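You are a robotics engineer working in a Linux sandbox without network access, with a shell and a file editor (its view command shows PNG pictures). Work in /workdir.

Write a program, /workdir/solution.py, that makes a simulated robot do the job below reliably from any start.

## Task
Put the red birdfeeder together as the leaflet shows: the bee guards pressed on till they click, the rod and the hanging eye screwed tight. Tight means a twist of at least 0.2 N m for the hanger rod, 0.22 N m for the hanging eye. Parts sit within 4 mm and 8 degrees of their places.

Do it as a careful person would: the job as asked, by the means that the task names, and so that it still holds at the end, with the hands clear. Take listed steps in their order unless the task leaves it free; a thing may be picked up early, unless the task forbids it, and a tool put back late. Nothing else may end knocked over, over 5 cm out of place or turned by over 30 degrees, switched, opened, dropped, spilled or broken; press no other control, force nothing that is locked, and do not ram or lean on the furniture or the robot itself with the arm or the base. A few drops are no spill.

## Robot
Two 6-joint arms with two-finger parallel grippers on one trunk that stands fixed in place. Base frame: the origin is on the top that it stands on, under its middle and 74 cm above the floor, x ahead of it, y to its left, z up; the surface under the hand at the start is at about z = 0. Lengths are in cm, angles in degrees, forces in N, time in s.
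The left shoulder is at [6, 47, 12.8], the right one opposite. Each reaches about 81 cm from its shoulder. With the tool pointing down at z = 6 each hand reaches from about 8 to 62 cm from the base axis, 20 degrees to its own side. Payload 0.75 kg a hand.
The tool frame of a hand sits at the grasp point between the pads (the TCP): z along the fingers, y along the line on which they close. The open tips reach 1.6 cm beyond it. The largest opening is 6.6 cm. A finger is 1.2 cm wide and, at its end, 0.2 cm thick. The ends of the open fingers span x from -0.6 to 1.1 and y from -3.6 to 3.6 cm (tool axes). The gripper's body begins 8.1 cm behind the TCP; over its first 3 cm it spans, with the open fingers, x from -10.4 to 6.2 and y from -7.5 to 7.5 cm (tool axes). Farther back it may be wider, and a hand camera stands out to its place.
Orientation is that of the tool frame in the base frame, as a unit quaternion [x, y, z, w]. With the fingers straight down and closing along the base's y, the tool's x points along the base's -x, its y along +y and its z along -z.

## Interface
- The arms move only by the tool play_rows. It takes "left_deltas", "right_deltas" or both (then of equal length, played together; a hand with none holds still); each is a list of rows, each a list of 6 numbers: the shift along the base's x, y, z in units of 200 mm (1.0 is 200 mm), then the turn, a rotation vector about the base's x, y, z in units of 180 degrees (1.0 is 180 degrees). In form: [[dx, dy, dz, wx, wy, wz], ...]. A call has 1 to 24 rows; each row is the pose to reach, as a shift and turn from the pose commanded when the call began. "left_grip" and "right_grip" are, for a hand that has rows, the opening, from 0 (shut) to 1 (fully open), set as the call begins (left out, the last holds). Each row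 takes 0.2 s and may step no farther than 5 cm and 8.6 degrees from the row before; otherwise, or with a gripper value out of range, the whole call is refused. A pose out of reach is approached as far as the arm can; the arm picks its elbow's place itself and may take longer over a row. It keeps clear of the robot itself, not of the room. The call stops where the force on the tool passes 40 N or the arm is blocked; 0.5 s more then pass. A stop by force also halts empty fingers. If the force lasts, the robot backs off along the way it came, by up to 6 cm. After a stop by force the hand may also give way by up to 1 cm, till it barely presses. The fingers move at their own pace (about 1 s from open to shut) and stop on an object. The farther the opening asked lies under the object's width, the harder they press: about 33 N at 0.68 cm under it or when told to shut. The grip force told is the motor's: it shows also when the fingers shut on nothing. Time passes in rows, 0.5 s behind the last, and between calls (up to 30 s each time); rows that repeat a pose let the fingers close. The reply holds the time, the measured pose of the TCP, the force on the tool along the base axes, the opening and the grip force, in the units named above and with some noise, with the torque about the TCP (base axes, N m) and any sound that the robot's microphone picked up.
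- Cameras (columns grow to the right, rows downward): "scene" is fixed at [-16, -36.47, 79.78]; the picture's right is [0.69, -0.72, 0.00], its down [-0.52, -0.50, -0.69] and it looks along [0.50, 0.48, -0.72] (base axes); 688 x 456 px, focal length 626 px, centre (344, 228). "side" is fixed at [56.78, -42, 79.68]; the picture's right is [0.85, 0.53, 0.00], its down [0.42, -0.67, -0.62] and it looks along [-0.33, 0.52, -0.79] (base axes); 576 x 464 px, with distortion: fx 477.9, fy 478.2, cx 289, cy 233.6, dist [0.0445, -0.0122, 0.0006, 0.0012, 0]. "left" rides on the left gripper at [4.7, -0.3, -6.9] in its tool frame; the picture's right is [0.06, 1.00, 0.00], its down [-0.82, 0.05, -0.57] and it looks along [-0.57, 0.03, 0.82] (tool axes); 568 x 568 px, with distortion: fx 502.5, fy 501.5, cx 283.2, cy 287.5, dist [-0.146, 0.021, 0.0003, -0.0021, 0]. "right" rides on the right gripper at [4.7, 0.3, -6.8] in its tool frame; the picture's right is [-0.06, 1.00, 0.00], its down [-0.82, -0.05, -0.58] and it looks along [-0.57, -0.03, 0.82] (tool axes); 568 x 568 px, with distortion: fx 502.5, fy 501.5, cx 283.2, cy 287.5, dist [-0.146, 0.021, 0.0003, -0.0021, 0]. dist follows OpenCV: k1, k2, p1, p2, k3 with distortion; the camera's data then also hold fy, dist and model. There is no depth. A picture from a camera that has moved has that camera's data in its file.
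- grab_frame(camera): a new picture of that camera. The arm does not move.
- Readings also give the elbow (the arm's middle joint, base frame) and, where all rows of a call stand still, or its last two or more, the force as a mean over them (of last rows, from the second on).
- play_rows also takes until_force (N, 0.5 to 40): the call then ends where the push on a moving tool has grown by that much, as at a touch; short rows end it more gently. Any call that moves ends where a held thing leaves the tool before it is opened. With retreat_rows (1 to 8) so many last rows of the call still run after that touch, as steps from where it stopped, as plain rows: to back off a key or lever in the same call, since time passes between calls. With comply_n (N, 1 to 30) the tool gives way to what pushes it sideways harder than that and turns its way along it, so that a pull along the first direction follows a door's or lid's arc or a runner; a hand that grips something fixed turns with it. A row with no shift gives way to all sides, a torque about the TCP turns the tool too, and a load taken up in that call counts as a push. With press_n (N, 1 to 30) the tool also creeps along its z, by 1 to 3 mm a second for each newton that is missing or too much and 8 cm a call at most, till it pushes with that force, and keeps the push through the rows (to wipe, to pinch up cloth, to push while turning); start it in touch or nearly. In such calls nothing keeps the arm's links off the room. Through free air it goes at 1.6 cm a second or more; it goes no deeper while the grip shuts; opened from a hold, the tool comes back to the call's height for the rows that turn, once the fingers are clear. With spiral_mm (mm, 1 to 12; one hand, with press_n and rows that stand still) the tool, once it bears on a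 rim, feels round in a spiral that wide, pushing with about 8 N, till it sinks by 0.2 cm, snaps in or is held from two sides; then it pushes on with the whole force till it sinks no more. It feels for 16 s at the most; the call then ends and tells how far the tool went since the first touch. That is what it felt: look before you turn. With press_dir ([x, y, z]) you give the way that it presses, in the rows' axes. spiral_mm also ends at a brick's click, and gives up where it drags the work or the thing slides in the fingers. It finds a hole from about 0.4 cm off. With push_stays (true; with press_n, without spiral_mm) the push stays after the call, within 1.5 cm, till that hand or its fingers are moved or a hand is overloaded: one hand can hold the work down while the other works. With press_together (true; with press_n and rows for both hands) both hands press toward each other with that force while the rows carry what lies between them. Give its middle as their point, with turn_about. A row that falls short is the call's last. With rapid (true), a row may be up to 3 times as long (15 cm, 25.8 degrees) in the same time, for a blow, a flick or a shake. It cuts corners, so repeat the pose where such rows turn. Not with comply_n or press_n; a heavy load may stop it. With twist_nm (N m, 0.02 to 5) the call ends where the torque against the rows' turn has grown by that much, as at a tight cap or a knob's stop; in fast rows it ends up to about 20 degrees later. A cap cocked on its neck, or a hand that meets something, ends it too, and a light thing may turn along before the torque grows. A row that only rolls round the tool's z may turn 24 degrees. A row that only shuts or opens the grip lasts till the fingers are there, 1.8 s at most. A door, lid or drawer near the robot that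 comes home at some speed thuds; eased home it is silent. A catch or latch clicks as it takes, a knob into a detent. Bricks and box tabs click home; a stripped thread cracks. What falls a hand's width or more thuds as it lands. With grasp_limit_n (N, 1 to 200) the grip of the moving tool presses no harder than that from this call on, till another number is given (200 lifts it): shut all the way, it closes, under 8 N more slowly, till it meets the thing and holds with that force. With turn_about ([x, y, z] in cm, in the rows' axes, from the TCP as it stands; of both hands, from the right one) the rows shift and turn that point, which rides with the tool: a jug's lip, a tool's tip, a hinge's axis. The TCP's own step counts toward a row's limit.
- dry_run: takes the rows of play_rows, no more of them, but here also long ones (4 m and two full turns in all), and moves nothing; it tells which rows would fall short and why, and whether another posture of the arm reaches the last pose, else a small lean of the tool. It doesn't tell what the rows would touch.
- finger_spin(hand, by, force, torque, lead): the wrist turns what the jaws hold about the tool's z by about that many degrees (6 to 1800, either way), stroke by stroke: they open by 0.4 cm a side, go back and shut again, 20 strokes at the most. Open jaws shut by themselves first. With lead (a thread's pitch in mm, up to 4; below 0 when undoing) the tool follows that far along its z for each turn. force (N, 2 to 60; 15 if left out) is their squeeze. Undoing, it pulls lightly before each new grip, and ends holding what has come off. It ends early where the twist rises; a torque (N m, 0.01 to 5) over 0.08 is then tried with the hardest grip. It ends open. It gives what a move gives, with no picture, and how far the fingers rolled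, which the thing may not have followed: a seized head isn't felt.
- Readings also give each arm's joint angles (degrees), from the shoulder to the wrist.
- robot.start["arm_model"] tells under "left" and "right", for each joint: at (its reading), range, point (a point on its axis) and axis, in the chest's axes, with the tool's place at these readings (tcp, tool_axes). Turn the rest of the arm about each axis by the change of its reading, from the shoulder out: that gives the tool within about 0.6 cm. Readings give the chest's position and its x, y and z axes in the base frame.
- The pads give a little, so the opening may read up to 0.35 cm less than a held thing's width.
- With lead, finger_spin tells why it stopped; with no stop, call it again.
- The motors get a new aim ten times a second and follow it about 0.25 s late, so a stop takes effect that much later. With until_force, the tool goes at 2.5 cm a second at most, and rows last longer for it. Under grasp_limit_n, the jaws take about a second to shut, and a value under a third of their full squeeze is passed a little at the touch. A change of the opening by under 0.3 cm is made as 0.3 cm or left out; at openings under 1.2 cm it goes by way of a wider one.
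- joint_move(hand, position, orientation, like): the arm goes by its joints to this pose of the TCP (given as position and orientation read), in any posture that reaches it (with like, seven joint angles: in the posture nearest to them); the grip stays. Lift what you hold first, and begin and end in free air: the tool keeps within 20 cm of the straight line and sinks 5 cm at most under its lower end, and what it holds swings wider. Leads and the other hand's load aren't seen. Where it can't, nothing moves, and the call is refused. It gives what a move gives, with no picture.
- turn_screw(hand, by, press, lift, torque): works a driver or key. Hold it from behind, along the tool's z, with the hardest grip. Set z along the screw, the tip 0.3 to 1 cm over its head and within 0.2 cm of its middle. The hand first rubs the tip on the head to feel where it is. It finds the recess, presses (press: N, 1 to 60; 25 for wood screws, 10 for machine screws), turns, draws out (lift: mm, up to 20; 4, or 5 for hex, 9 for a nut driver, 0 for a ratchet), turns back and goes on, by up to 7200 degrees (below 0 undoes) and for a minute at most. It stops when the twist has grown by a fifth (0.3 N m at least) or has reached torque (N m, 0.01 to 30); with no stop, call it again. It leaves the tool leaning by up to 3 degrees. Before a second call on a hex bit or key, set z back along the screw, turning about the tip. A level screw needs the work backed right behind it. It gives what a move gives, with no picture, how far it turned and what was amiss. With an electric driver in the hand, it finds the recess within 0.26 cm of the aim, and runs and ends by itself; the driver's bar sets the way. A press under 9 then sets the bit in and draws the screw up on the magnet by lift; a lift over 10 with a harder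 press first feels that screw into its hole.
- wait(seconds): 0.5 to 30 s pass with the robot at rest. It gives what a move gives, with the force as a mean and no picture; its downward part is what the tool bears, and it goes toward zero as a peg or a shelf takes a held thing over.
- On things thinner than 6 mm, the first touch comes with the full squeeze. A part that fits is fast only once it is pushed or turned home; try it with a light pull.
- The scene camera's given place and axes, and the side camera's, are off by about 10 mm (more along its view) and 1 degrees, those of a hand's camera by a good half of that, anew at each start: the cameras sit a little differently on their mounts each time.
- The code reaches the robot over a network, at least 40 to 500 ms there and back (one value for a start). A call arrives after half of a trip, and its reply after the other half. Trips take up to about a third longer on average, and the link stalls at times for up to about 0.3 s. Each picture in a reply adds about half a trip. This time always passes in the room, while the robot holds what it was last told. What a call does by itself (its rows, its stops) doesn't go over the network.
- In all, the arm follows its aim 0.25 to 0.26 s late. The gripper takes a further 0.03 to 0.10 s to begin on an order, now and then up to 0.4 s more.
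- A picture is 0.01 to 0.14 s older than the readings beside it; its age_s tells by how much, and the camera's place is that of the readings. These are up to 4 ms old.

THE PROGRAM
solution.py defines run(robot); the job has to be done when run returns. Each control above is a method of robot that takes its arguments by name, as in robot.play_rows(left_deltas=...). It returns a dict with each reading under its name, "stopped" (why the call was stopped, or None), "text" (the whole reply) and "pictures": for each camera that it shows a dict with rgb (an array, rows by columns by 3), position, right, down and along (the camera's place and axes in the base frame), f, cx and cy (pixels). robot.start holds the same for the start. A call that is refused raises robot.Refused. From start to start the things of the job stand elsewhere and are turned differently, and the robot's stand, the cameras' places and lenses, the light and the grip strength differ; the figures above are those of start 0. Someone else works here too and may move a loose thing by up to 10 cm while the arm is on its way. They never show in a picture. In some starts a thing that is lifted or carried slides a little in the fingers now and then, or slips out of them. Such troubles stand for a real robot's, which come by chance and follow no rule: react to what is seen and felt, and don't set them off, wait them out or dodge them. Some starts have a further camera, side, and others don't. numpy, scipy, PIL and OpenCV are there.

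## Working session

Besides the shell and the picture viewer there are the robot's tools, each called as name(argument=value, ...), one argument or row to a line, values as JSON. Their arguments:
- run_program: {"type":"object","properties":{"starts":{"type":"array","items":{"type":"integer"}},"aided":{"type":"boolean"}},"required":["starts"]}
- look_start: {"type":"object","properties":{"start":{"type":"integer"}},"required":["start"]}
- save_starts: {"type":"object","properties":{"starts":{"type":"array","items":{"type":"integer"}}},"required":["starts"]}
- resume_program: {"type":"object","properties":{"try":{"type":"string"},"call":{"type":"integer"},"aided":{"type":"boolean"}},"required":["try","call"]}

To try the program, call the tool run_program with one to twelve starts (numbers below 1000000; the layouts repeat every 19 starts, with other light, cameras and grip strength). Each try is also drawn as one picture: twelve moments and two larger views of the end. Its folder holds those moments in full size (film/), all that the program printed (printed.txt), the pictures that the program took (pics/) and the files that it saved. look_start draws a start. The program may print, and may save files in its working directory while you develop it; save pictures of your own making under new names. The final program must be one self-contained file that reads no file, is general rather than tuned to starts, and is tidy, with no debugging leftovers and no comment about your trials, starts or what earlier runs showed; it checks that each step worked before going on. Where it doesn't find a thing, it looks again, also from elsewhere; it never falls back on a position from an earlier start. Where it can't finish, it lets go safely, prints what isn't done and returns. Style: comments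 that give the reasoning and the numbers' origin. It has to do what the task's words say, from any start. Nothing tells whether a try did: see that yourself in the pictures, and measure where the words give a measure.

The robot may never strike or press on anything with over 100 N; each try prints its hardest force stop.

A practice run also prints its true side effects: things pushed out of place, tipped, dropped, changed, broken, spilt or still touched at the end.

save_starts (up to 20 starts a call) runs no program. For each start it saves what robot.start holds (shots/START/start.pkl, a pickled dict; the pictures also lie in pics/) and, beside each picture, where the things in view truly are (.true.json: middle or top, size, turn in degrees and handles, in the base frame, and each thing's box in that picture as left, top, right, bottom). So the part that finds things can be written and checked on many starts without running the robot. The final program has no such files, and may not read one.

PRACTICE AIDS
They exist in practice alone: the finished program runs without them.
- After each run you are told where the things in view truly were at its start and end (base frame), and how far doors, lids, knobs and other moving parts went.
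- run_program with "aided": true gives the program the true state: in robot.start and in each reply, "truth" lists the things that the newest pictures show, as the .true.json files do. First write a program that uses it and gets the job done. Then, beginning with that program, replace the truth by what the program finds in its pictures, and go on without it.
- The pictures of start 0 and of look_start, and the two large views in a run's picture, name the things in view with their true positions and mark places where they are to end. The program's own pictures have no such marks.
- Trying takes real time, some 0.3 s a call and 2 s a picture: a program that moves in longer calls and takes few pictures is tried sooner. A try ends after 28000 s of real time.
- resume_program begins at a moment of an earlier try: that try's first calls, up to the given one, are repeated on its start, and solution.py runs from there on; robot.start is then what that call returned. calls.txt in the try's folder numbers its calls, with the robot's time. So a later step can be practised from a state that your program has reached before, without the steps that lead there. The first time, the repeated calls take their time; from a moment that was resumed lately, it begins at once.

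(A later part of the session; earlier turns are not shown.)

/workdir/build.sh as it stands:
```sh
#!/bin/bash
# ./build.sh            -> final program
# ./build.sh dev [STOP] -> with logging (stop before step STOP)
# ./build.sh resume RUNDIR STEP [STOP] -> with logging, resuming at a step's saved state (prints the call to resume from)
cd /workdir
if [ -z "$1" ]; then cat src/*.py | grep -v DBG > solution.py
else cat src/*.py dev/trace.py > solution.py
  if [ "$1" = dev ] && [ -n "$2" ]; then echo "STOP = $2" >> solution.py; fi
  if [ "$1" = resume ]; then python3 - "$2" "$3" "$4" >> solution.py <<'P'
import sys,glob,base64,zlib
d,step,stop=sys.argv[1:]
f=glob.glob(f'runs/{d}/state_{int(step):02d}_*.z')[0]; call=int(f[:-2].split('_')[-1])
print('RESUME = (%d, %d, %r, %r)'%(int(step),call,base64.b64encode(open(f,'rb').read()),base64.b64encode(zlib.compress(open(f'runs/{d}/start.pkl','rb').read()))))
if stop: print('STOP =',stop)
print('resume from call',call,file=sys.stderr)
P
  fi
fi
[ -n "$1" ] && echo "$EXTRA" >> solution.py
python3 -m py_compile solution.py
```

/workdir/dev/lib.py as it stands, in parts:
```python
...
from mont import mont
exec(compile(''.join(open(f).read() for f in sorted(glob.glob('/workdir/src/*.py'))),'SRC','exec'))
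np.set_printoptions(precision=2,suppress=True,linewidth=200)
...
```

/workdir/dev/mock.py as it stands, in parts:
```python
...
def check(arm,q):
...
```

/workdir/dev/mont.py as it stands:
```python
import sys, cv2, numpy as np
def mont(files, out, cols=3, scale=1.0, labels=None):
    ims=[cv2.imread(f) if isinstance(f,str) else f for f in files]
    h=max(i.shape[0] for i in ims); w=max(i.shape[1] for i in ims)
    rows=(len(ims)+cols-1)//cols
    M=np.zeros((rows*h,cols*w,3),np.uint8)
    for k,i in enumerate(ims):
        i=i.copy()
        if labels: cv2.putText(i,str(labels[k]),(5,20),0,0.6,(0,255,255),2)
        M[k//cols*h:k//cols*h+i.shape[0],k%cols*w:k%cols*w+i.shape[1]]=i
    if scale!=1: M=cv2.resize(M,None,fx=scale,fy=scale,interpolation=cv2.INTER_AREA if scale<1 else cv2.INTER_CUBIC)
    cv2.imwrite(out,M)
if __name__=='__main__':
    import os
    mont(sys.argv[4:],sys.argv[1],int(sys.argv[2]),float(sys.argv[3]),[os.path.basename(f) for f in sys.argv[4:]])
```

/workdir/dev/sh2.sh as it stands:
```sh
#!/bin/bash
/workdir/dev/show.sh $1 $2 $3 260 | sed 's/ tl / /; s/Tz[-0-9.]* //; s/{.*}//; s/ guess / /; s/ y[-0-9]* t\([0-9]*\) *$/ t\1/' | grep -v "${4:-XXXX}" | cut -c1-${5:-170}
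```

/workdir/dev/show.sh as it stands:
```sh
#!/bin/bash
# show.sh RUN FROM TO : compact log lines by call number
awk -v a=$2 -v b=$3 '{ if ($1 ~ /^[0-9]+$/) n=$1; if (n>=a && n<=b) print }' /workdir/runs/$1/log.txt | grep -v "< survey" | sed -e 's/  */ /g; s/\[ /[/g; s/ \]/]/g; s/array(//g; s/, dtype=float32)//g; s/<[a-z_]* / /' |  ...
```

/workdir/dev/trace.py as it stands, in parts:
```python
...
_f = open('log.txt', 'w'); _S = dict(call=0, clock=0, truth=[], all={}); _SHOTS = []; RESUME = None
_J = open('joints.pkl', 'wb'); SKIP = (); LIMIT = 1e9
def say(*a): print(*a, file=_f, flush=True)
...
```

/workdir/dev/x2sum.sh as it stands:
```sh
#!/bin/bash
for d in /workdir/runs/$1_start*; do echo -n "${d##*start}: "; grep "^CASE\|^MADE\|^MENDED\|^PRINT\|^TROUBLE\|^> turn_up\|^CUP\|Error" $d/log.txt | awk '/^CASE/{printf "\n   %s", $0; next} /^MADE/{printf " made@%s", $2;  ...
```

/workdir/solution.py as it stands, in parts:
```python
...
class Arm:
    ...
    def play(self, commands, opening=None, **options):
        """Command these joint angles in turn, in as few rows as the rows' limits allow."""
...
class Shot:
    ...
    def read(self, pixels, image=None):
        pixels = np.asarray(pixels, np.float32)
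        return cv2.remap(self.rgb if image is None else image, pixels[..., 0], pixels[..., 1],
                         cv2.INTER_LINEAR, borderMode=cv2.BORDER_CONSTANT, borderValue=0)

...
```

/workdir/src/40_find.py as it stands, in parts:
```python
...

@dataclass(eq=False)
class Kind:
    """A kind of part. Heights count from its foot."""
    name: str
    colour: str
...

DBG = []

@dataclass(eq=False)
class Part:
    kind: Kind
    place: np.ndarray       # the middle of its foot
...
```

run_program(
  starts=[2,5,6,9,10,13],
  aided=true,
)

```text
start 2: the program ran to its end; ended at 428 s after 275 calls; force stops 0; side effects: hf eye is still touched; picture: runs/030_start2/film.png
truly, at the start (base frame, cm): nectar dish middle [33.9, 16.2, 3.4], turned -91.0 degrees; feeder cover middle [26.8, 39.5, 1.5], turned 95.0 degrees; feeder flower middle [12.1, 11.0, 0.7], turned -159.0 degrees; feeder flower middle [25.2, -10.2, 0.7], turned -69.0 degrees; feeder flower middle [21.0, 1.3, 0.7], turned -84.0 degrees; feeder flower middle [16.6, -10.1, 0.7], turned 29.0 degrees; feeder flower middle [52.3, -2.3, 0.7], turned -8.0 degrees; ant moat middle [39.5, 50.4, 1.3], turned 84.0 degrees; bee guard middle [29.2, -22.4, 0.9], turned -17.0 degrees; bee guard middle [15.7, 5.5, 0.9], turned 27.0 degrees; bee guard middle [20.2, 14.9, 0.9], turned -82.0 degrees; bee guard middle [31.9, -4.8, 0.9], turned 33.0 degrees; bee guard middle [50.9, 4.2, 0.9], turned -161.0 degrees; hanger rod middle [50.5, 30.4, 5.5], turned 114.0 degrees; hanging eye middle [49.3, 21.4, 1.2], turned -89.0 degrees; birdfeeder leaflet middle [64.7, 24.5, 13.3], turned -89.0 degrees
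truly, at the end (base frame, cm): nectar dish middle [33.9, 16.2, 3.4], turned -91.0 degrees; feeder cover middle [29.4, 46.1, 1.5], turned 95.0 degrees; feeder flower middle [12.1, 11.0, 0.7], turned -159.0 degrees; feeder flower middle [25.2, -10.2, 0.7], turned -69.0 degrees; feeder flower middle [21.0, 1.3, 0.7], turned -84.0 degrees; feeder flower middle [16.6, -10.1, 0.7], turned 29.0 degrees; feeder flower middle [52.3, -2.3, 0.7], turned -8.0 degrees; ant moat middle [39.5, 50.4, 1.3], turned 84.0 degrees; bee guard middle [29.2, -22.4, 0.9], turned -17.0 degrees; bee guard middle [15.7, 5.5, 0.9], turned 27.0 degrees; bee guard middle [20.2, 14.9, 0.9], turned -82.0 degrees; bee guard middle [31.9, -4.8, 0.9], turned 33.0 degrees; bee guard middle [50.9, 4.2, 0.9], turned -161.0 degrees; hanger rod middle [50.5, 30.4, 5.5], turned 114.0 degrees; hanging eye middle [32.7, 2.4, 4.6], turned -98.0 degrees; juicer base middle [34.0, -58.0, 7.6], turned -90.0 degrees

start 5: the program ran to its end; ended at 460 s after 251 calls; force stops 0; side effects: hf eye is still touched; picture: runs/030_start5/film.png
truly, at the start (base frame, cm): nectar dish middle [33.2, 13.1, 3.4], turned -90.0 degrees; feeder cover middle [11.1, 26.6, 1.5], turned -36.0 degrees; feeder flower middle [31.7, -5.8, 0.7], turned 170.0 degrees; feeder flower middle [14.5, -6.9, 0.7], turned -154.0 degrees; feeder flower middle [46.8, -2.2, 0.7], turned 35.0 degrees; feeder flower middle [17.5, 4.4, 0.7], turned -70.0 degrees; feeder flower middle [23.6, -19.1, 0.7], turned 94.0 degrees; ant moat middle [43.0, 52.0, 1.3], turned 32.0 degrees; bee guard middle [21.3, -7.1, 0.9], turned 169.0 degrees; bee guard middle [35.3, -17.1, 0.9], turned -92.0 degrees; bee guard middle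 [11.5, 12.3, 0.9], turned -89.0 degrees; bee guard middle [39.3, -3.4, 0.9], turned -175.0 degrees; bee guard middle [40.9, -7.0, 0.9], turned -58.0 degrees; hanger rod middle [46.9, 34.8, 5.5], turned 84.0 degrees; hanging eye middle [42.1, -16.9, 1.2], turned 49.0 degrees; foam sieve middle [24.0, -28.0, 1.4], turned -90.0 degrees
truly, at the end (base frame, cm): nectar dish middle [33.2, 13.1, 3.4], turned -90.0 degrees; feeder cover middle [11.1, 26.6, 1.5], turned -36.0 degrees; feeder flower middle [31.7, -5.8, 0.7], turned 170.0 degrees; feeder flower middle [14.5, -6.9, 0.7], turned -154.0 degrees; feeder flower middle [49.8, -0.5, 0.7], turned 5.0 degrees; feeder flower middle [17.5, 4.4, 0.7], turned -70.0 degrees; feeder flower middle [23.6, -19.1, 0.7], turned 94.0 degrees; ant moat middle [43.0, 52.0, 1.3], turned 32.0 degrees; bee guard middle [21.3, -7.1, 0.9], turned 169.0 degrees; bee guard middle [35.3, -17.1, 0.9], turned -92.0 degrees; bee guard middle [11.5, 12.3, 0.9], turned -89.0 degrees; bee guard middle [39.3, -3.4, 0.9], turned -175.0 degrees; bee guard middle [41.6, -1.3, 0.9], turned -72.0 degrees; hanger rod middle [46.9, 34.8, 5.5], turned 84.0 degrees; hanging eye middle [26.5, 0.0, 4.4], turned 85.0 degrees; juicer base middle [34.0, -58.0, 7.6], turned -90.0 degrees

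start 6: the program ran to its end; ended at 359 s after 225 calls; force stops 0; side effects: none; picture: runs/030_start6/film.png
truly, at the start (base frame, cm): nectar dish middle [38.1, -0.2, 3.4], turned 177.0 degrees; feeder cover middle [16.9, 23.0, 1.5], turned -18.0 degrees; feeder flower middle [48.3, -25.3, 0.7], turned 59.0 degrees; feeder flower middle [23.1, -14.6, 0.7], turned -19.0 degrees; feeder flower middle [36.1, -14.9, 0.7], turned 97.0 degrees; feeder flower middle [22.9, -35.3, 0.7], turned 111.0 degrees; feeder flower middle [30.8, -20.8, 0.7], turned -147.0 degrees; ant moat middle [40.1, 22.4, 1.3], turned 128.0 degrees; bee guard middle [22.1, 4.8, 0.9], turned 58.0 degrees; bee guard middle [47.8, -14.6, 0.9], turned 46.0 degrees; bee guard middle [40.8, -28.9, 0.9], turned 60.0 degrees; bee guard middle [6.2, -11.5, 0.9], turned -98.0 degrees; bee guard middle [37.7, -22.4, 0.9], turned -100.0 degrees; hanger rod middle [47.7, 13.7, 5.5], turned 119.0 degrees; hanging eye middle [56.8, -21.7, 1.2], turned 110.0 degrees; birdfeeder leaflet middle [64.8, 4.5, 13.3], turned -86.0 degrees
truly, at the end (base frame, cm): nectar dish middle [34.8, 6.6, 3.4], turned 132.0 degrees; feeder cover middle [16.9, 23.0, 1.5], turned -18.0 degrees; feeder flower middle [48.3, -25.3, 0.7], turned 59.0 degrees; feeder flower middle [23.1, -14.6, 0.7], turned -19.0 degrees; feeder flower middle [36.1, -14.9, 0.7], turned 97.0 degrees; feeder flower middle [22.9, -35.3, 0.7], turned 111.0 degrees; feeder flower middle [30.8, -20.8, 0.7], turned -147.0 degrees; ant moat middle [40.1, 22.4, 1.3], turned 128.0 degrees; bee guard middle [22.1, 4.8, 0.9], turned 58.0 degrees; bee guard middle [48.1, -14.6, 0.9], turned 48.0 degrees; bee guard middle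 [40.8, -28.9, 0.9], turned 60.0 degrees; bee guard middle [37.7, -22.4, 0.9], turned -100.0 degrees; hanger rod middle [47.7, 13.7, 5.5], turned 119.0 degrees; hanging eye middle [50.1, 7.8, 1.2], turned -24.0 degrees; birdfeeder leaflet middle [64.8, 4.5, 13.3], turned -86.0 degrees; juicing bowl middle [39.5, -46.3, 3.1], turned -90.0 degrees

start 9: the program ran to its end; ended at 348 s after 191 calls; force stops 0; side effects: none; picture: runs/030_start9/film.png
truly, at the start (base frame, cm): nectar dish middle [34.0, 7.0, 3.4], turned -90.0 degrees; feeder cover middle [16.2, 30.8, 1.5], turned 164.0 degrees; feeder flower middle [16.8, 6.5, 0.7], turned 49.0 degrees; feeder flower middle [27.0, -12.3, 0.7], turned -169.0 degrees; feeder flower middle [52.5, -14.6, 0.7], turned 15.0 degrees; feeder flower middle [13.2, -8.9, 0.7], turned -110.0 degrees; feeder flower middle [38.6, 21.4, 0.7], turned 136.0 degrees; ant moat middle [36.2, 37.0, 1.3], turned 83.0 degrees; bee guard middle [46.7, -17.2, 0.9], turned -14.0 degrees; bee guard middle [43.8, -24.3, 0.9], turned -12.0 degrees; bee guard middle [40.2, -6.4, 0.9], turned 32.0 degrees; bee guard middle [16.1, -15.9, 0.9], turned 105.0 degrees; bee guard middle [49.9, 15.1, 0.9], turned 101.0 degrees; hanger rod middle [45.8, 25.3, 5.5], turned 104.0 degrees; hanging eye middle [8.9, -15.8, 1.2], turned -84.0 degrees; foam sieve middle [24.0, -38.0, 1.4], turned -90.0 degrees
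truly, at the end (base frame, cm): nectar dish middle [34.0, 7.0, 3.4], turned -90.0 degrees; feeder cover middle [16.2, 30.8, 1.5], turned 164.0 degrees; feeder flower middle [16.8, 6.5, 0.7], turned 49.0 degrees; feeder flower middle [27.0, -12.3, 0.7], turned -169.0 degrees; feeder flower middle [52.5, -14.6, 0.7], turned 15.0 degrees; feeder flower middle [13.2, -8.9, 0.7], turned -110.0 degrees; feeder flower middle [38.6, 21.4, 0.7], turned 136.0 degrees; ant moat middle [36.2, 37.0, 1.3], turned 83.0 degrees; bee guard middle [46.7, -17.2, 0.9], turned -14.0 degrees; bee guard middle [44.0, -6.7, 0.9], turned 23.0 degrees; bee guard middle [16.1, -15.9, 0.9], turned 105.0 degrees; bee guard middle [49.9, 15.1, 0.9], turned 101.0 degrees; hanger rod middle [45.8, 25.3, 5.5], turned 104.0 degrees; hanging eye middle [40.3, -2.7, 1.2], turned 117.0 degrees; red round cover middle [34.0, 47.5, 1.9], turned -90.0 degrees; green oval cover middle [25.0, 47.5, 1.9], turned -20.0 degrees

start 10: the program ran to its end; ended at 397 s after 249 calls; force stops 0; side effects: hf eye is still touched; picture: runs/030_start10/film.png
truly, at the start (base frame, cm): nectar dish middle [35.2, 6.5, 3.4], turned -84.0 degrees; feeder cover middle [21.4, 29.8, 1.5], turned -46.0 degrees; feeder flower middle [16.4, -18.4, 0.7], turned 24.0 degrees; feeder flower middle [12.1, -3.1, 0.7], turned 94.0 degrees; feeder flower middle [13.6, 4.2, 0.7], turned -148.0 degrees; feeder flower middle [9.3, -25.4, 0.7], turned -136.0 degrees; feeder flower middle [20.7, -6.5, 0.7], turned 77.0 degrees; ant moat middle [38.0, 30.6, 1.3], turned -105.0 degrees; bee guard middle [31.0, -14.2, 0.9], turned -153.0 degrees; bee guard middle [25.1, -11.2, 0.9], turned -43.0 degrees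; bee guard middle [49.0, 12.5, 0.9], turned -111.0 degrees; bee guard middle [45.2, -21.9, 0.9], turned 28.0 degrees; bee guard middle [33.1, -19.8, 0.9], turned -47.0 degrees; hanger rod middle [49.0, 21.9, 5.5], turned 116.0 degrees; hanging eye middle [37.4, -12.7, 1.2], turned -155.0 degrees; foam sieve middle [24.0, -38.0, 1.4], turned -90.0 degrees
truly, at the end (base frame, cm): nectar dish middle [35.0, 6.7, 3.4], turned -84.0 degrees; feeder cover middle [21.4, 29.8, 1.5], turned -46.0 degrees; feeder flower middle [16.4, -18.4, 0.7], turned 24.0 degrees; feeder flower middle [12.1, -3.1, 0.7], turned 94.0 degrees; feeder flower middle [13.6, 4.2, 0.7], turned -148.0 degrees; feeder flower middle [9.3, -25.4, 0.7], turned -136.0 degrees; feeder flower middle [20.7, -6.5, 0.7], turned 77.0 degrees; ant moat middle [38.0, 30.6, 1.3], turned -105.0 degrees; bee guard middle [29.6, -14.9, 0.9], turned -150.0 degrees; bee guard middle [25.1, -11.2, 0.9], turned -43.0 degrees; bee guard middle [49.0, 12.5, 0.9], turned -111.0 degrees; bee guard middle [45.2, -21.9, 0.9], turned 28.0 degrees; bee guard middle [33.1, -19.8, 0.9], turned -47.0 degrees; hanger rod middle [49.0, 21.9, 5.5], turned 116.0 degrees; hanging eye middle [19.3, 9.7, 4.7], turned 90.0 degrees; juicing bowl middle [39.5, -41.3, 3.1], turned -90.0 degrees

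start 13: the program ran to its end; ended at 225 s after 130 calls; force stops 0; side effects: none; picture: runs/030_start13/film.png
truly, at the start (base frame, cm): nectar dish middle [28.7, -1.3, 3.4], turned -5.0 degrees; feeder cover middle [30.4, 22.8, 1.5], turned 103.0 degrees; feeder flower middle [10.2, -26.8, 0.7], turned 92.0 degrees; feeder flower middle [33.3, -18.2, 0.7], turned 66.0 degrees; feeder flower middle [49.2, -23.8, 0.7], turned -89.0 degrees; feeder flower middle [36.2, -28.2, 0.7], turned -30.0 degrees; feeder flower middle [13.0, -19.9, 0.7], turned -147.0 degrees; ant moat middle [45.0, 1.2, 1.3], turned -68.0 degrees; bee guard middle [30.3, -36.8, 0.9], turned 19.0 degrees; bee guard middle [25.7, -17.7, 0.9], turned 49.0 degrees; bee guard middle [42.1, -16.3, 0.9], turned -77.0 degrees; bee guard middle [50.4, -5.7, 0.9], turned -113.0 degrees; bee guard middle [27.3, -29.3, 0.9], turned 75.0 degrees; hanger rod middle [44.7, 14.8, 5.5], turned 104.0 degrees; hanging eye middle [7.0, -9.5, 1.2], turned 38.0 degrees; blue square cover middle [42.5, 46.5, 1.9], turned -65.0 degrees
truly, at the end (base frame, cm): nectar dish middle [26.7, 2.4, 3.4], turned 11.0 degrees; feeder cover middle [30.4, 22.8, 1.5], turned 103.0 degrees; feeder flower middle [10.2, -26.8, 0.7], turned 92.0 degrees; feeder flower middle [33.3, -18.2, 0.7], turned 66.0 degrees; feeder flower middle [49.2, -23.8, 0.7], turned -89.0 degrees; feeder flower middle [36.2, -28.2, 0.7], turned -30.0 degrees; feeder flower middle [13.0, -19.9, 0.7], turned -147.0 degrees; ant moat middle [45.0, 1.2, 1.3], turned -68.0 degrees; bee guard middle [30.3, -36.8, 0.9], turned 19.0 degrees; bee guard middle [25.7, -17.7, 0.9], turned 49.0 degrees; bee guard middle [42.1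, -16.3, 0.9], turned -77.0 degrees; bee guard middle [50.4, -5.7, 0.9], turned -113.0 degrees; bee guard middle [27.3, -29.3, 0.9], turned 75.0 degrees; hanger rod middle [44.7, 14.8, 5.5], turned 104.0 degrees; hanging eye middle [35.0, -2.7, 2.5], turned -123.0 degrees; purple arched cover middle [34.1, 46.4, 1.9], turned -140.0 degrees
```

```bash
cd /workdir; dev/x2sum.sh 030 520
```

```text
10: 
   eye first 50 turn@50 {54 the eye isn't where it was.} turn@62 => True
   eye toss 111 made@115 turn@124 => True
   eye toss 171 {TROUBLE a pose is out of reach} made@171 => True
   eye toss 192 made@196 turn@206 => True

13: 
   eye first 56 turn@56 => True
   eye toss 87 made@91 turn@102 {102 there is no room to stand the eye up.} turn@106 {106 there is no room to stand the eye up.} turn@110 {110 there is no room to stand the eye up.} turn@114 {114 there is no room to stand the eye up.} turn@118 {118 there is no room to stand the eye up.} turn@122 {122 there is no room to stand the eye up.} turn@126 {126 there is no room to stand the eye up.} turn@130 {130 there is no room to stand the eye up.} => False

2: 
   eye first 40 turn@40 => True
   eye toss 81 made@85 turn@93 => True
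   eye toss 146 made@150 turn@158 => True
   eye toss 211 made@215 turn@223 => True

5: 
   eye first 52 turn@52 => True
   eye toss 98 made@102 turn@111 => True
   eye toss 162 {TROUBLE a pose is out of reach} made@162 => True
   eye toss 186 made@190 turn@201 => True

6: 
   eye first 57 turn@57 {61 the eye isn't where it was.} turn@69 => True
   eye toss 119 made@123 turn@132 => True
   eye toss 162 {TROUBLE a pose is out of reach} made@162 => True
   eye toss 183 made@187 turn@197 {197 there is no room to stand the eye up.} turn@201 {201 there is no room to stand the eye up.} turn@205 {205 there is no room to stand the eye up.} turn@209 {209 there is no room to stand the eye up.} turn@213 {213 there is no room to stand the eye up.} turn@217 {217 there is no room to stand the eye up.} turn@221 {221 there is no room to stand the eye up.} turn@225 {225 there is no room to stand the eye up.} => False

9: 
   eye first 52 turn@52 => True
   eye toss 81 made@85 turn@94 => True
   eye toss 129 {TROUBLE a pose is out of reach} made@129 => True
   eye toss 150 made@154 turn@163 {163 there is no room to stand the eye up.} turn@167 {167 there is no room to stand the eye up.} turn@171 {171 there is no room to stand the eye up.} turn@175 {175 there is no room to stand the eye up.} turn@179 {179 there is no room to stand the eye up.} turn@183 {183 there is no room to stand the eye up.} turn@187 {187 there is no room to stand the eye up.} turn@191 {191 there is no room to stand the eye up.} => False
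```

```bash
cd /workdir; dev/sh2.sh 030_start10 50 111 " aim \| nod " 200 | head -70
```

```text
 51 102 l travel [36.13 44.4 24.71] [-10.3 1.1] y-5 F [0.5 0.7 -2.1] w6.60 
 52 106 r travel [37.51 -12.3 6.88] [-0. 0.1] y120 F [-3.1 -2.9 0.] w6.60 
 MEAS 54 pick eye [37.7 -12.71 0.] -> None body:0.00 T[42.7 -13.8 -0.8] t90
PRINT 54 Trouble: the eye isn't where it was.
> recover 54
 55 108 r ease [37.53 -12.26 6.89] [-0.1 0.2] y120 F [0. 1.6 0.7] w6.60 
 56 109 r grip [37.53 -12.27 6.89] [-0.1 0.2] y120 F [0.6 -0.1 -0.7] w6.60 
 57 110 r recover [37.46 -12.36 8.05] [-0.4 -0.2] y120 F [-1.4 0.3 -1.4] w6.60 
> search 58 eye [37.7 -12.71 0.]
> search 58 eye [37.7 -12.71 0.]
 59 113 r travel [38.66 -14.04 19.54] [7.7 -13.7] y120 F [-2.4 -4.1 -0.9] w6.60 
 61 116 r travel [42.66 -12.79 9.51] [11.4 -20.2] y120 F [-2.9 -4. -0.5] w6.60 
 search [('ROLLED_EYE', [43.04, -13.69]), 110, 2, 'T[42.7 -13.8 -0.8] y-157 t90')]
> turn_up 62 eye[43.04 -13.69 0.] 
> pick 62 right eye[43.04 -13.69 0.] lean0
 63 125 r travel [43.26 -13.52 6.6] [-0.2 -0.6] y105 F [4.3 4. -0.4] w6.60 
 MEAS 65 pick eye [43.04 -13.69 0.] -> [-0.03 -0.02] yaw 113/110 body:0.56 probe:1.98 T[42.7 -13.8 -0.8] t90
 66 127 r approach [43.69 -14.63 3.6] [1.1 1.1] y113 F [4.2 4. 0.1] w4.71 
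 72 133 r grip [43.51 -14.7 2.05] [0.3 0.7] y113 F [-1.4 -1.5 2.3] w2.50 
 MEAS 73 pick eye held [43.01 -13.71 0.] -> [0.06 0.09] yaw 113/113 body:0.42 probe:2.47 T[42.7 -13.8 -0.8] t90
 74 135 r lift [43.57 -14.67 3.94] [-0. 0.5] y113 F [1.8 0.1 -2.] w2.50 foot [43.14 -13.74 1.91] T[42.7 -13.7 1.1] t90
> put 74 right [38. -20. 0.] lean0
 75 140 r travel [37.41 -19.84 4.09] [2. 1.5] y-0 F [0.7 -0.2 0.] w2.50 foot [38.48 -19.75 2.09] T[38.1 -19.9 1.3] t88
 78 143 r ease [36.9 -20.07 2.04] [-0.2 -0.3] y-0 F [-1.8 -0.3 -0.6] w2.50 foot [37.89 -20.05 -0.01] T[37.5 -20.2 -0.8] t91
 80 145 r release [36.87 -20.12 7.01] [-0.2 -0.1] y0 F [-0.7 -0.5 -0.9] w4.71 
> pick 80 right eye[37.95 -20.03 0.] lean-32
 81 150 r travel [41.25 -20.22 6.03] [-30.3 -0.2] y0 F [-4.3 -2.3 0.] w6.60 
 MEAS 83 pick eye [37.95 -20.03 0.] -> [-0.08 -0.08] yaw 0/0 body:0.58 probe:2.08 T[37.5 -20.2 -0.8] t90
 84 153 r approach [37.39 -19.89 2.86] [-29.6 0.6] y0 F [3.9 2.2 -1.7] w4.71 
 87 156 r grip [37.04 -20.03 1.75] [-30.8 -0.1] y0 F [-0.3 -0.6 3.6] w2.48 
 MEAS 88 pick eye held [37.87 -20.1 0.] -> [0.07 0.02] yaw 0/0 body:0.37 probe:2.07 T[37.5 -20.2 -0.8] t90
 89 158 r lift [37.09 -20.03 3.62] [-30.9 -0.2] y-0 F [0.2 -0.7 -2.4] w2.48 foot [37.97 -20.04 1.92] T[37.5 -20.1 1.1] t90
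> put 89 right [22. 0. 0.] lean53
 90 162 r travel [21.91 0.39 3.86] [32.8 33.9] y43 F [0.6 0.5 1.2] w2.48 foot [22.14 0.67 2.2] T[21.8 0.5 1.9] t3
 93 165 r ease [21.92 -0.03 1.93] [33.1 32.4] y44 F [0.8 0.8 0.4] w2.48 foot [22.15 0.19 0.26] T[21.8 0.1 -0.1] t4
 95 168 r release [18.52 -3.12 5.59] [33. 32.9] y44 F [1.2 2.6 -0.9] w4.68 
> search 95 eye [22.15 0.19 0.]
> search 95 eye [22.15 0.19 0.]
 96 171 r travel [18.99 -3.13 19.22] [-6.2 -5.] y46 F [-1.5 -5.1 -1.6] w6.58 
 98 174 r travel [20.86 -1.52 11.95] [-5.8 -5.4] y45 F [-0.1 0.4 0.9] w6.58 
 search [('EYE', [21.99, 0.09]), 100, 2, 'T[21.6 -0.1 0.] y99 t0')]
 turn_up [('EYE', [21.99, 0.09]), 100, 2, 'T[21.6 -0.1 0.] y99 t0')]
> pick 99 left eye[21.99 0.09 -0.] lean0
 100 179 r travel [35.87 -44.52 24.77] [-10.2 -1.1] y5 F [-3.6 0. -2.3] w6.58 
 101 183 l travel [21.87 0.03 8.16] [-0.1 -0.1] y-75 F [-0.8 5.7 -1.2] w6.60 
 MEAS 103 pick eye [21.99 0.09 -0.] -> [-0.01 -0.05] yaw 100/100 body:0.74 probe:1.70 T[21.6 -0.1 0.] t0
 104 185 l approach [21.96 -0.35 3.81] [0.5 -2.] y-80 F [0.2 -1.1 0.5] w4.71 
 109 190 l grip [22.06 0.23 2.1] [0.6 -0.] y-81 F [0.2 0.2 4.8] w2.37 
 MEAS 110 pick eye held [21.98 0.04 -0.] -> [0.18 0.01] yaw 100/100 body:0.58 probe:1.64 T[21.8 0. 0.] t0
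 111 192 l lift [22.05 0.23 3.85] [0.6 0.] y-81 F [-0.5 -0.2 -3.1] w2.37 foot [22.11 0.05 1.77] T[21.8 0. 1.7] t0
MENDED eye True 111
CASE eye toss 111
```

```bash
cd /workdir; grep -h "MEAS.* eye \|< turn_up\|< search" runs/030_start*/log.txt | sed 's/ guess / /' | cut -c1-190 | awk 'NR<=75'
```

```text
< search []
< search []
< search []
< search []
< search []
< search []
< search []
  MEAS 54 pick<carry eye  [ 37.7  -12.71   0.  ] -> None  body:0.00 T[ 42.7 -13.8  -0.8] y-157 t90
< search [('ROLLED_EYE', array([ 43.04, -13.69]), 110, 2, 'T[ 42.7 -13.8  -0.8] y-157 t90')]
  MEAS 65 pick<carry eye  [ 43.04 -13.69   0.  ] -> [-0.03 -0.02] yaw 113/110 body:0.56 probe:1.98 T[ 42.7 -13.8  -0.8] y-157 t90
  MEAS 73 pick<carry eye held [ 43.01 -13.71   0.  ] -> [0.06 0.09] yaw 113/113 body:0.42 probe:2.47 T[ 42.7 -13.8  -0.8] y-156 t90
  MEAS 83 pick<carry eye  [ 37.95 -20.03   0.  ] -> [-0.08 -0.08] yaw 0/0 body:0.58 probe:2.08 T[ 37.5 -20.2  -0.8] y91 t90
  MEAS 88 pick<carry eye held [ 37.87 -20.1    0.  ] -> [0.07 0.02] yaw 0/0 body:0.37 probe:2.07 T[ 37.5 -20.2  -0.8] y90 t90
< search [('EYE', array([21.99,  0.09]), 100, 2, 'T[21.6 -0.1  0. ] y99 t0')]
< turn_up [('EYE', array([21.99,  0.09]), 100, 2, 'T[21.6 -0.1  0. ] y99 t0')]
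  MEAS 103 pick<fetch eye  [21.99  0.09 -0.  ] -> [-0.01 -0.05] yaw 100/100 body:0.74 probe:1.70 T[21.6 -0.1  0. ] y99 t0
  MEAS 110 pick<fetch eye held [21.98  0.04 -0.  ] -> [0.18 0.01] yaw 100/100 body:0.58 probe:1.64 T[21.8  0.   0. ] y99 t0
< search [('ROLLED_EYE', array([ 32.65, -11.03]), 110, 3, 'T[ 32.3 -11.1   0. ] y-159 t90')]
  MEAS 127 pick<carry eye  [ 32.65 -11.03   0.  ] -> [-0.01  0.07] yaw 110/110 body:0.56 probe:1.82 T[ 32.3 -11.1   0. ] y-159 t90
  MEAS 134 pick<carry eye held [ 32.64 -10.96   0.  ] -> [0.04 0.05] yaw 110/110 body:0.42 probe:2.36 T[ 32.3 -11.1   0. ] y-160 t90
  MEAS 144 pick<carry eye  [ 26.09 -17.98   0.  ] -> [0.03 0.04] yaw 60/60 body:0.55 probe:1.97 T[ 25.8 -18.1   0. ] y150 t90
  MEAS 149 pick<carry eye held [ 26.12 -17.94   0.  ] -> [ 0.11 -0.03] yaw 60/60 body:0.43 probe:2.19 T[ 25.8 -18.2   0. ] y150 t90
< search [('EYE', array([22.08,  0.24]), 133, 2, 'T[21.7  0.1  0. ] y134 t0')]
< turn_up [('EYE', array([22.08,  0.24]), 133, 2, 'T[21.7  0.1  0. ] y134 t0')]
  MEAS 165 pick<fetch eye  [22.08  0.24 -0.  ] -> [-0.08 -0.03] yaw 136/133 body:0.68 probe:1.70 T[21.7  0.1  0. ] y134 t0
  MEAS 170 pick<fetch eye held [22.01  0.21 -0.  ] -> [0.08 0.05] yaw 136/136 body:0.54 probe:1.64 T[21.8  0.2  0. ] y135 t0
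  MEAS 186 pick<fetch eye  [21.81  0.09  0.  ] -> [ 0.07 -0.04] yaw 106/106 body:0.76 probe:1.70 T[21.6 -0.1  0. ] y105 t0
  MEAS 191 pick<fetch eye held [21.88  0.05 -0.  ] -> [ 0.   -0.03] yaw 106/106 body:0.56 probe:1.63 T[21.6 -0.1  0. ] y105 t0
< search [('LYING_EYE', array([43.41, -0.7 ]), 316, 1, 'T[42.4  0.   0.9] y44 t84')]
  MEAS 209 pick<carry eye  [43.41 -0.7   0.  ] -> [-0.29  0.15] yaw 309/316 body:0.38 probe:1.84 T[42.4  0.   0.9] y44 t84
  MEAS 216 pick<carry eye held [43.12 -0.55  0.  ] -> None  body:0.13 T[42.2 -0.1 -1.1] y34 t109
  MEAS 226 pick<carry eye  [17.87  9.87  0.  ] -> [0.1  0.73] yaw 266/270 body:0.46 probe:1.91 T[17.6 10.6 -1. ] y-5 t108
  MEAS 232 pick<carry eye held [17.97 10.6   0.  ] -> [0.04 0.42] yaw 266/266 body:0.16 probe:2.50 T[17.6 10.6 -1. ] y-4 t108
< turn_up [('EYE', array([20.01,  9.83]), 90, 2, 'T[19.3  9.8  0. ] y90 t0')]
  MEAS 242 pick<fetch eye  [20.01  9.83  0.  ] -> [-0.37  0.02] yaw 90/90 body:0.65 probe:1.37 T[19.3  9.8  0. ] y90 t0
  MEAS 248 pick<fetch eye held [19.64  9.84 -0.  ] -> [0.09 0.03] yaw 90/90 body:0.58 probe:1.65 T[19.4  9.8  0. ] y90 t0
< search []
< search []
< search []
< search []
< search []
< search []
< search []
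  MEAS 60 pick<carry eye  [ 6.4  -9.55 -0.  ] -> [-0.05  0.08] yaw 307/307 body:0.63 probe:2.06 T[ 7.  -9.5  0. ] y38 t90
  MEAS 66 pick<carry eye held [ 6.35 -9.47 -0.  ] -> [-0.02  0.03] yaw 307/307 body:0.43 probe:2.10 T[ 7.  -9.5  0. ] y38 t90
< turn_up [('EYE', array([10.19, -7.74]), 225, 2, 'T[10.9 -7.6  0. ] y-134 t0')]
  MEAS 79 pick<fetch eye  [10.19 -7.74  0.  ] -> [0.11 0.03] yaw 228/225 body:0.70 probe:1.72 T[10.9 -7.6  0. ] y-134 t0
  MEAS 86 pick<fetch eye held [10.3  -7.71 -0.  ] -> [0.06 0.04] yaw 228/228 body:0.54 probe:1.78 T[10.9 -7.6  0. ] y-134 t0
< search [('ROLLED_EYE', array([34.78, -3.02]), 0, 2, 'T[35.  -2.7  0.8] y-123 t81')]
< search []
< search []
< search []
< search []
< search []
< search []
< search []
  MEAS 43 pick<carry eye  [48.82 21.04  0.  ] -> [ 0.09 -0.03] yaw 180/180 body:0.59 probe:1.56 T[49.3 21.4  0. ] y-89 t90
  MEAS 48 pick<carry eye held [48.91 21.01  0.  ] -> [0.07 0.05] yaw 180/180 body:0.32 probe:1.85 T[49.3 21.5  0. ] y-89 t90
  MEAS 59 pick<carry eye  [40.09 38.07  0.  ] -> [0.11 0.01] yaw 15/15 body:0.60 probe:2.12 T[40.5 38.4  0. ] y106 t90
  MEAS 64 pick<carry eye held [40.2  38.08  0.  ] -> [-0.1  -0.03] yaw 15/15 body:0.35 probe:2.20 T[40.4 38.4  0. ] y106 t90
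< turn_up [('EYE', array([39.99, 41.87]), 180, 2, 'T[40.4 42.3  0. ] y-180 t0')]
  MEAS 74 pick<fetch eye  [39.99 41.87  0.  ] -> [-0.02  0.1 ] yaw 180/180 body:0.69 probe:1.58 T[40.4 42.3  0. ] y-180 t0
  MEAS 80 pick<fetch eye held [39.97 41.97 -0.  ] -> [-0.07 -0.02] yaw 180/180 body:0.42 probe:1.68 T[40.4 42.3  0. ] y180 t0
< search [('ROLLED_EYE', array([40.61,  4.04]), 123, 2, 'T[41.2  4.4 -0.8] y-147 t90')]
  MEAS 96 pick<carry eye  [40.61  4.04  0.  ] -> [-0.03 -0.  ] yaw 123/123 body:0.53 probe:2.49 T[41.2  4.4 -0.8] y-147 t90
  MEAS 103 pick<carry eye held [40.58  4.04  0.  ] -> [ 0.   -0.03] yaw 123/123 body:0.44 probe:2.49 T[41.2  4.4 -0.8] y-147 t90
  MEAS 115 pick<carry eye  [28.11  0.04  0.  ] -> [-0.07  0.1 ] yaw 165/165 body:0.62 probe:2.07 T[28.7  0.5 -0.8] y-105 t90
  MEAS 122 pick<carry eye held [28.04  0.14  0.  ] -> [0.01 0.01] yaw 165/165 body:0.33 probe:2.34 T[28.7  0.4 -0.8] y-105 t90
< search [('EYE', array([27.87,  0.39]), 157, 2, 'T[28.4  0.6  0. ] y157 t0')]
< turn_up [('EYE', array([27.87,  0.39]), 157, 2, 'T[28.4  0.6  0. ] y157 t0')]
  MEAS 138 pick<fetch eye  [27.87  0.39 -0.  ] -> [-0.05 -0.05] yaw 157/157 body:0.59 probe:1.66 T[28.4  0.6  0. ] y157 t0
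  MEAS 145 pick<fetch eye held [27.82  0.34 -0.  ] -> [-0.04  0.05] yaw 157/157 body:0.51 probe:1.69 T[28.4  0.7  0. ] y157 t0
< search [('ROLLED_EYE', array([43.92,  5.48]), 47, 3, 'T[44.6  5.8  0. ] y139 t90')]
  MEAS 161 pick<carry eye  [43.92  5.48  0.  ] -> [ 0.08 -0.07] yaw 50/47 body:0.62 probe:1.98 T[44.6  5.8  0. ] y139 t90
  MEAS 169 pick<carry eye held [43.99  5.4  -0.  ] -> [ 0.06 -0.02] yaw 50/50 body:0.52 probe:2.41 T[44.6  5.8  0. ] y141 t90
```

```bash
cd /workdir; for r in 020 023 025 028 029; do grep -h "^PRINT" runs/${r}_start*/log.txt | sed 's/^PRINT [0-9]* //' ; done | sort | uniq -c | sort -rn | head -30; grep -l "left the\|leaves the\|thud" runs/02[03589]_start*/log.txt | wc -l; grep  "left the\|leaves the\|thud" runs/02[03589]_start*/log.txt | sed 's/runs.//; s/.log.txt//; s/ tl .* w\([0-9]\)/ w\1/' | cut -c1-230 | head -30
```

```text
     52 The feeder is put together.
     15 Trouble: no flower is to be seen.
     11 Trouble: the flower isn't where it was.
     11 Trouble: the bee guard isn't where it was.
     10 Trouble: the bee guard didn't click.
      8 Trouble: no peg is ready for a bee guard.
      7 Trouble: the flower has moved in the fingers.
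      5 Trouble: the fingers don't get down to the bee guard.
      5 Trouble: the eye isn't where it was.
      3 Trouble: the eye has moved in the fingers.
      3 Trouble: the bee guard has moved in the fingers.
      3 Trouble: no eye is to be seen.
      2 Trouble: the rod has moved in the fingers.
      2 Trouble: the right arm was stopped on its way.
      2 Trouble: the flower isn't on its peg.
      2 Trouble: the fingers didn't close on the eye as they should.
      2 Trouble: the fingers didn't close on the bee guard as they should.
      2 Trouble: the eye didn't come along.
      2 Not done: flower 5, bee guard 1, bee guard 2, bee guard 3, bee guard 4, bee guard 5, pressing bee guard 1, pressing bee guard 2, pressing bee guard 3, pressing bee guard 4, pressing bee guard 5, the rod, the moat, the eye
      2 Not done: bee guard 5, pressing bee guard 1, pressing bee guard 2, pressing bee guard 3, pressing bee guard 4, pressing bee guard 5, the rod, the moat, the eye
      1 Trouble: the rod's top isn't where it was.
      1 Trouble: the peg isn't where it was.
      1 Trouble: the left arm was stopped on its way.
      1 Trouble: the fingers didn't close on the flower as they should.
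      1 Trouble: the fingers didn't close on the cover as they should.
      1 Trouble: the cover isn't where it was.
      1 Trouble: the bee guard isn't on its peg.
      1 Not done: the eye
      1 Not done: pressing bee guard 5, the rod, the moat, the eye
5
020_start31:  499 708 r lift<pick [ 41.93 -20.89   3.75] w0.00 foot [ 41.62 -22.21   1.68] T[ 41.5 -21.9  -0.3] y171 t90  stops so far: 1, the hardest at 40 N stopped in row 3 (right hand): the held thing left the tool; the comman
023_start43:  517 822 r lift<pick [ 42.83 -17.86   3.8 ] w0.00 foot [ 41.96 -16.87   2.12] T[ 42.9 -17.5  -0.9] y47 t105  stopped in row 3 (right hand): the held thing left the tool; the commanded pose is now the measured one
023_start52:  516 875 r travel<put [43.08 -6.26  4.04] w0.00 foot [45.33 -3.21  3.27] T[43.8 -5.4  0. ] y-27 t90  stopped in row 1 (right hand): the held thing left the tool; the commanded pose is now the measured one
028_start68:  48 98 l travel<put [32.18  4.54  6.43] w0.00 foot [32.18  4.58  1.73] T[33.4  3.   0. ] y-90 t0  stopped in row 4 (left hand): the held thing left the tool; the commanded pose is now the measured one
029_start86:  508 653 r travel<put [ 34.67 -15.12   4.04] w0.00 foot [ 34.2  -16.25   1.93] T[ 35.8 -14.7  -0.8] y173 t90  stopped in row 9 (right hand): the held thing left the tool; the commanded pose is now the measured one
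```

```bash
cd /workdir; python3 - <<'P'
import re,glob
h=open('src/10_head.py').read()
doc='''"""Put the birdfeeder together in the leaflet's order: cover, flowers, bee guards, rod, moat and eye.

The arms are soft and their readings are some millimetres and degrees off, while the parts' bores
leave about a millimetre of play. So both arms are first calibrated with their own cameras, by
looking at the parts from many sides. Each part is measured again just before it is gripped and once
more in the hand, and its seat is sighted past it, so that most of the remaining error cancels.

Every step starts from what is seen and ends with a check. After any trouble the hand is freed,
whatever is missing is looked for, and the step is taken up again.

Lengths are in cm, angles in degrees and forces in N, in the base frame unless a comment says otherwise.
"""
'''
if not h.startswith('"""'): open('src/10_head.py','w').write(doc+h)
s=open('src/40_find.py').read()
s=s.replace('\n\nDBG = []\n\n@dataclass','\n\n\n@dataclass'); open('src/40_find.py','w').write(s)
for f in sorted(glob.glob('src/*.py')):
    t=open(f).read().strip('\n')+'\n'
    if not f.endswith('80_job.py'): t+='\n\n'
    open(f,'w').write(t)
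t=open('dev/trace.py').read()
if 'DBG = []' not in t: open('dev/trace.py','w').write(t.replace("_J = open(","DBG = []; _J = open(",1))
P
grep -n "DBG\|exec\|src" dev/lib.py | head; ./build.sh; wc solution.py; awk 'length>120' solution.py | wc -l;  awk 'length>130' solution.py | wc -l; python3 -m pyflakes solution.py 2>&1 | head; python3 -m pycodestyle --max-line-length=140 solution.py 2>&1 | head
```

```text
4:exec(compile(''.join(open(f).read() for f in sorted(glob.glob('/workdir/src/*.py'))),'SRC','exec'))
 1643 11229 85748 solution.py
19
3
python3.13: No module named pyflakes
python3.13: No module named pycodestyle
```

```bash
cd /workdir; sed -i '4a DBG = []' dev/lib.py; sed -n 1,8p dev/lib.py | cut -c1-120; EXTRA="LIMIT=1700; TROUBLES=10" ./build.sh dev; rm -rf src_031; cp -r src src_031
```

```text
import glob,pickle,sys,os,types
sys.path.insert(0,'/workdir/dev')
from mont import mont
exec(compile(''.join(open(f).read() for f in sorted(glob.glob('/workdir/src/*.py'))),'SRC','exec'))
DBG = []
np.set_printoptions(precision=2,suppress=True,linewidth=200)
CAL={}
def arms_of(n,start=None):
```

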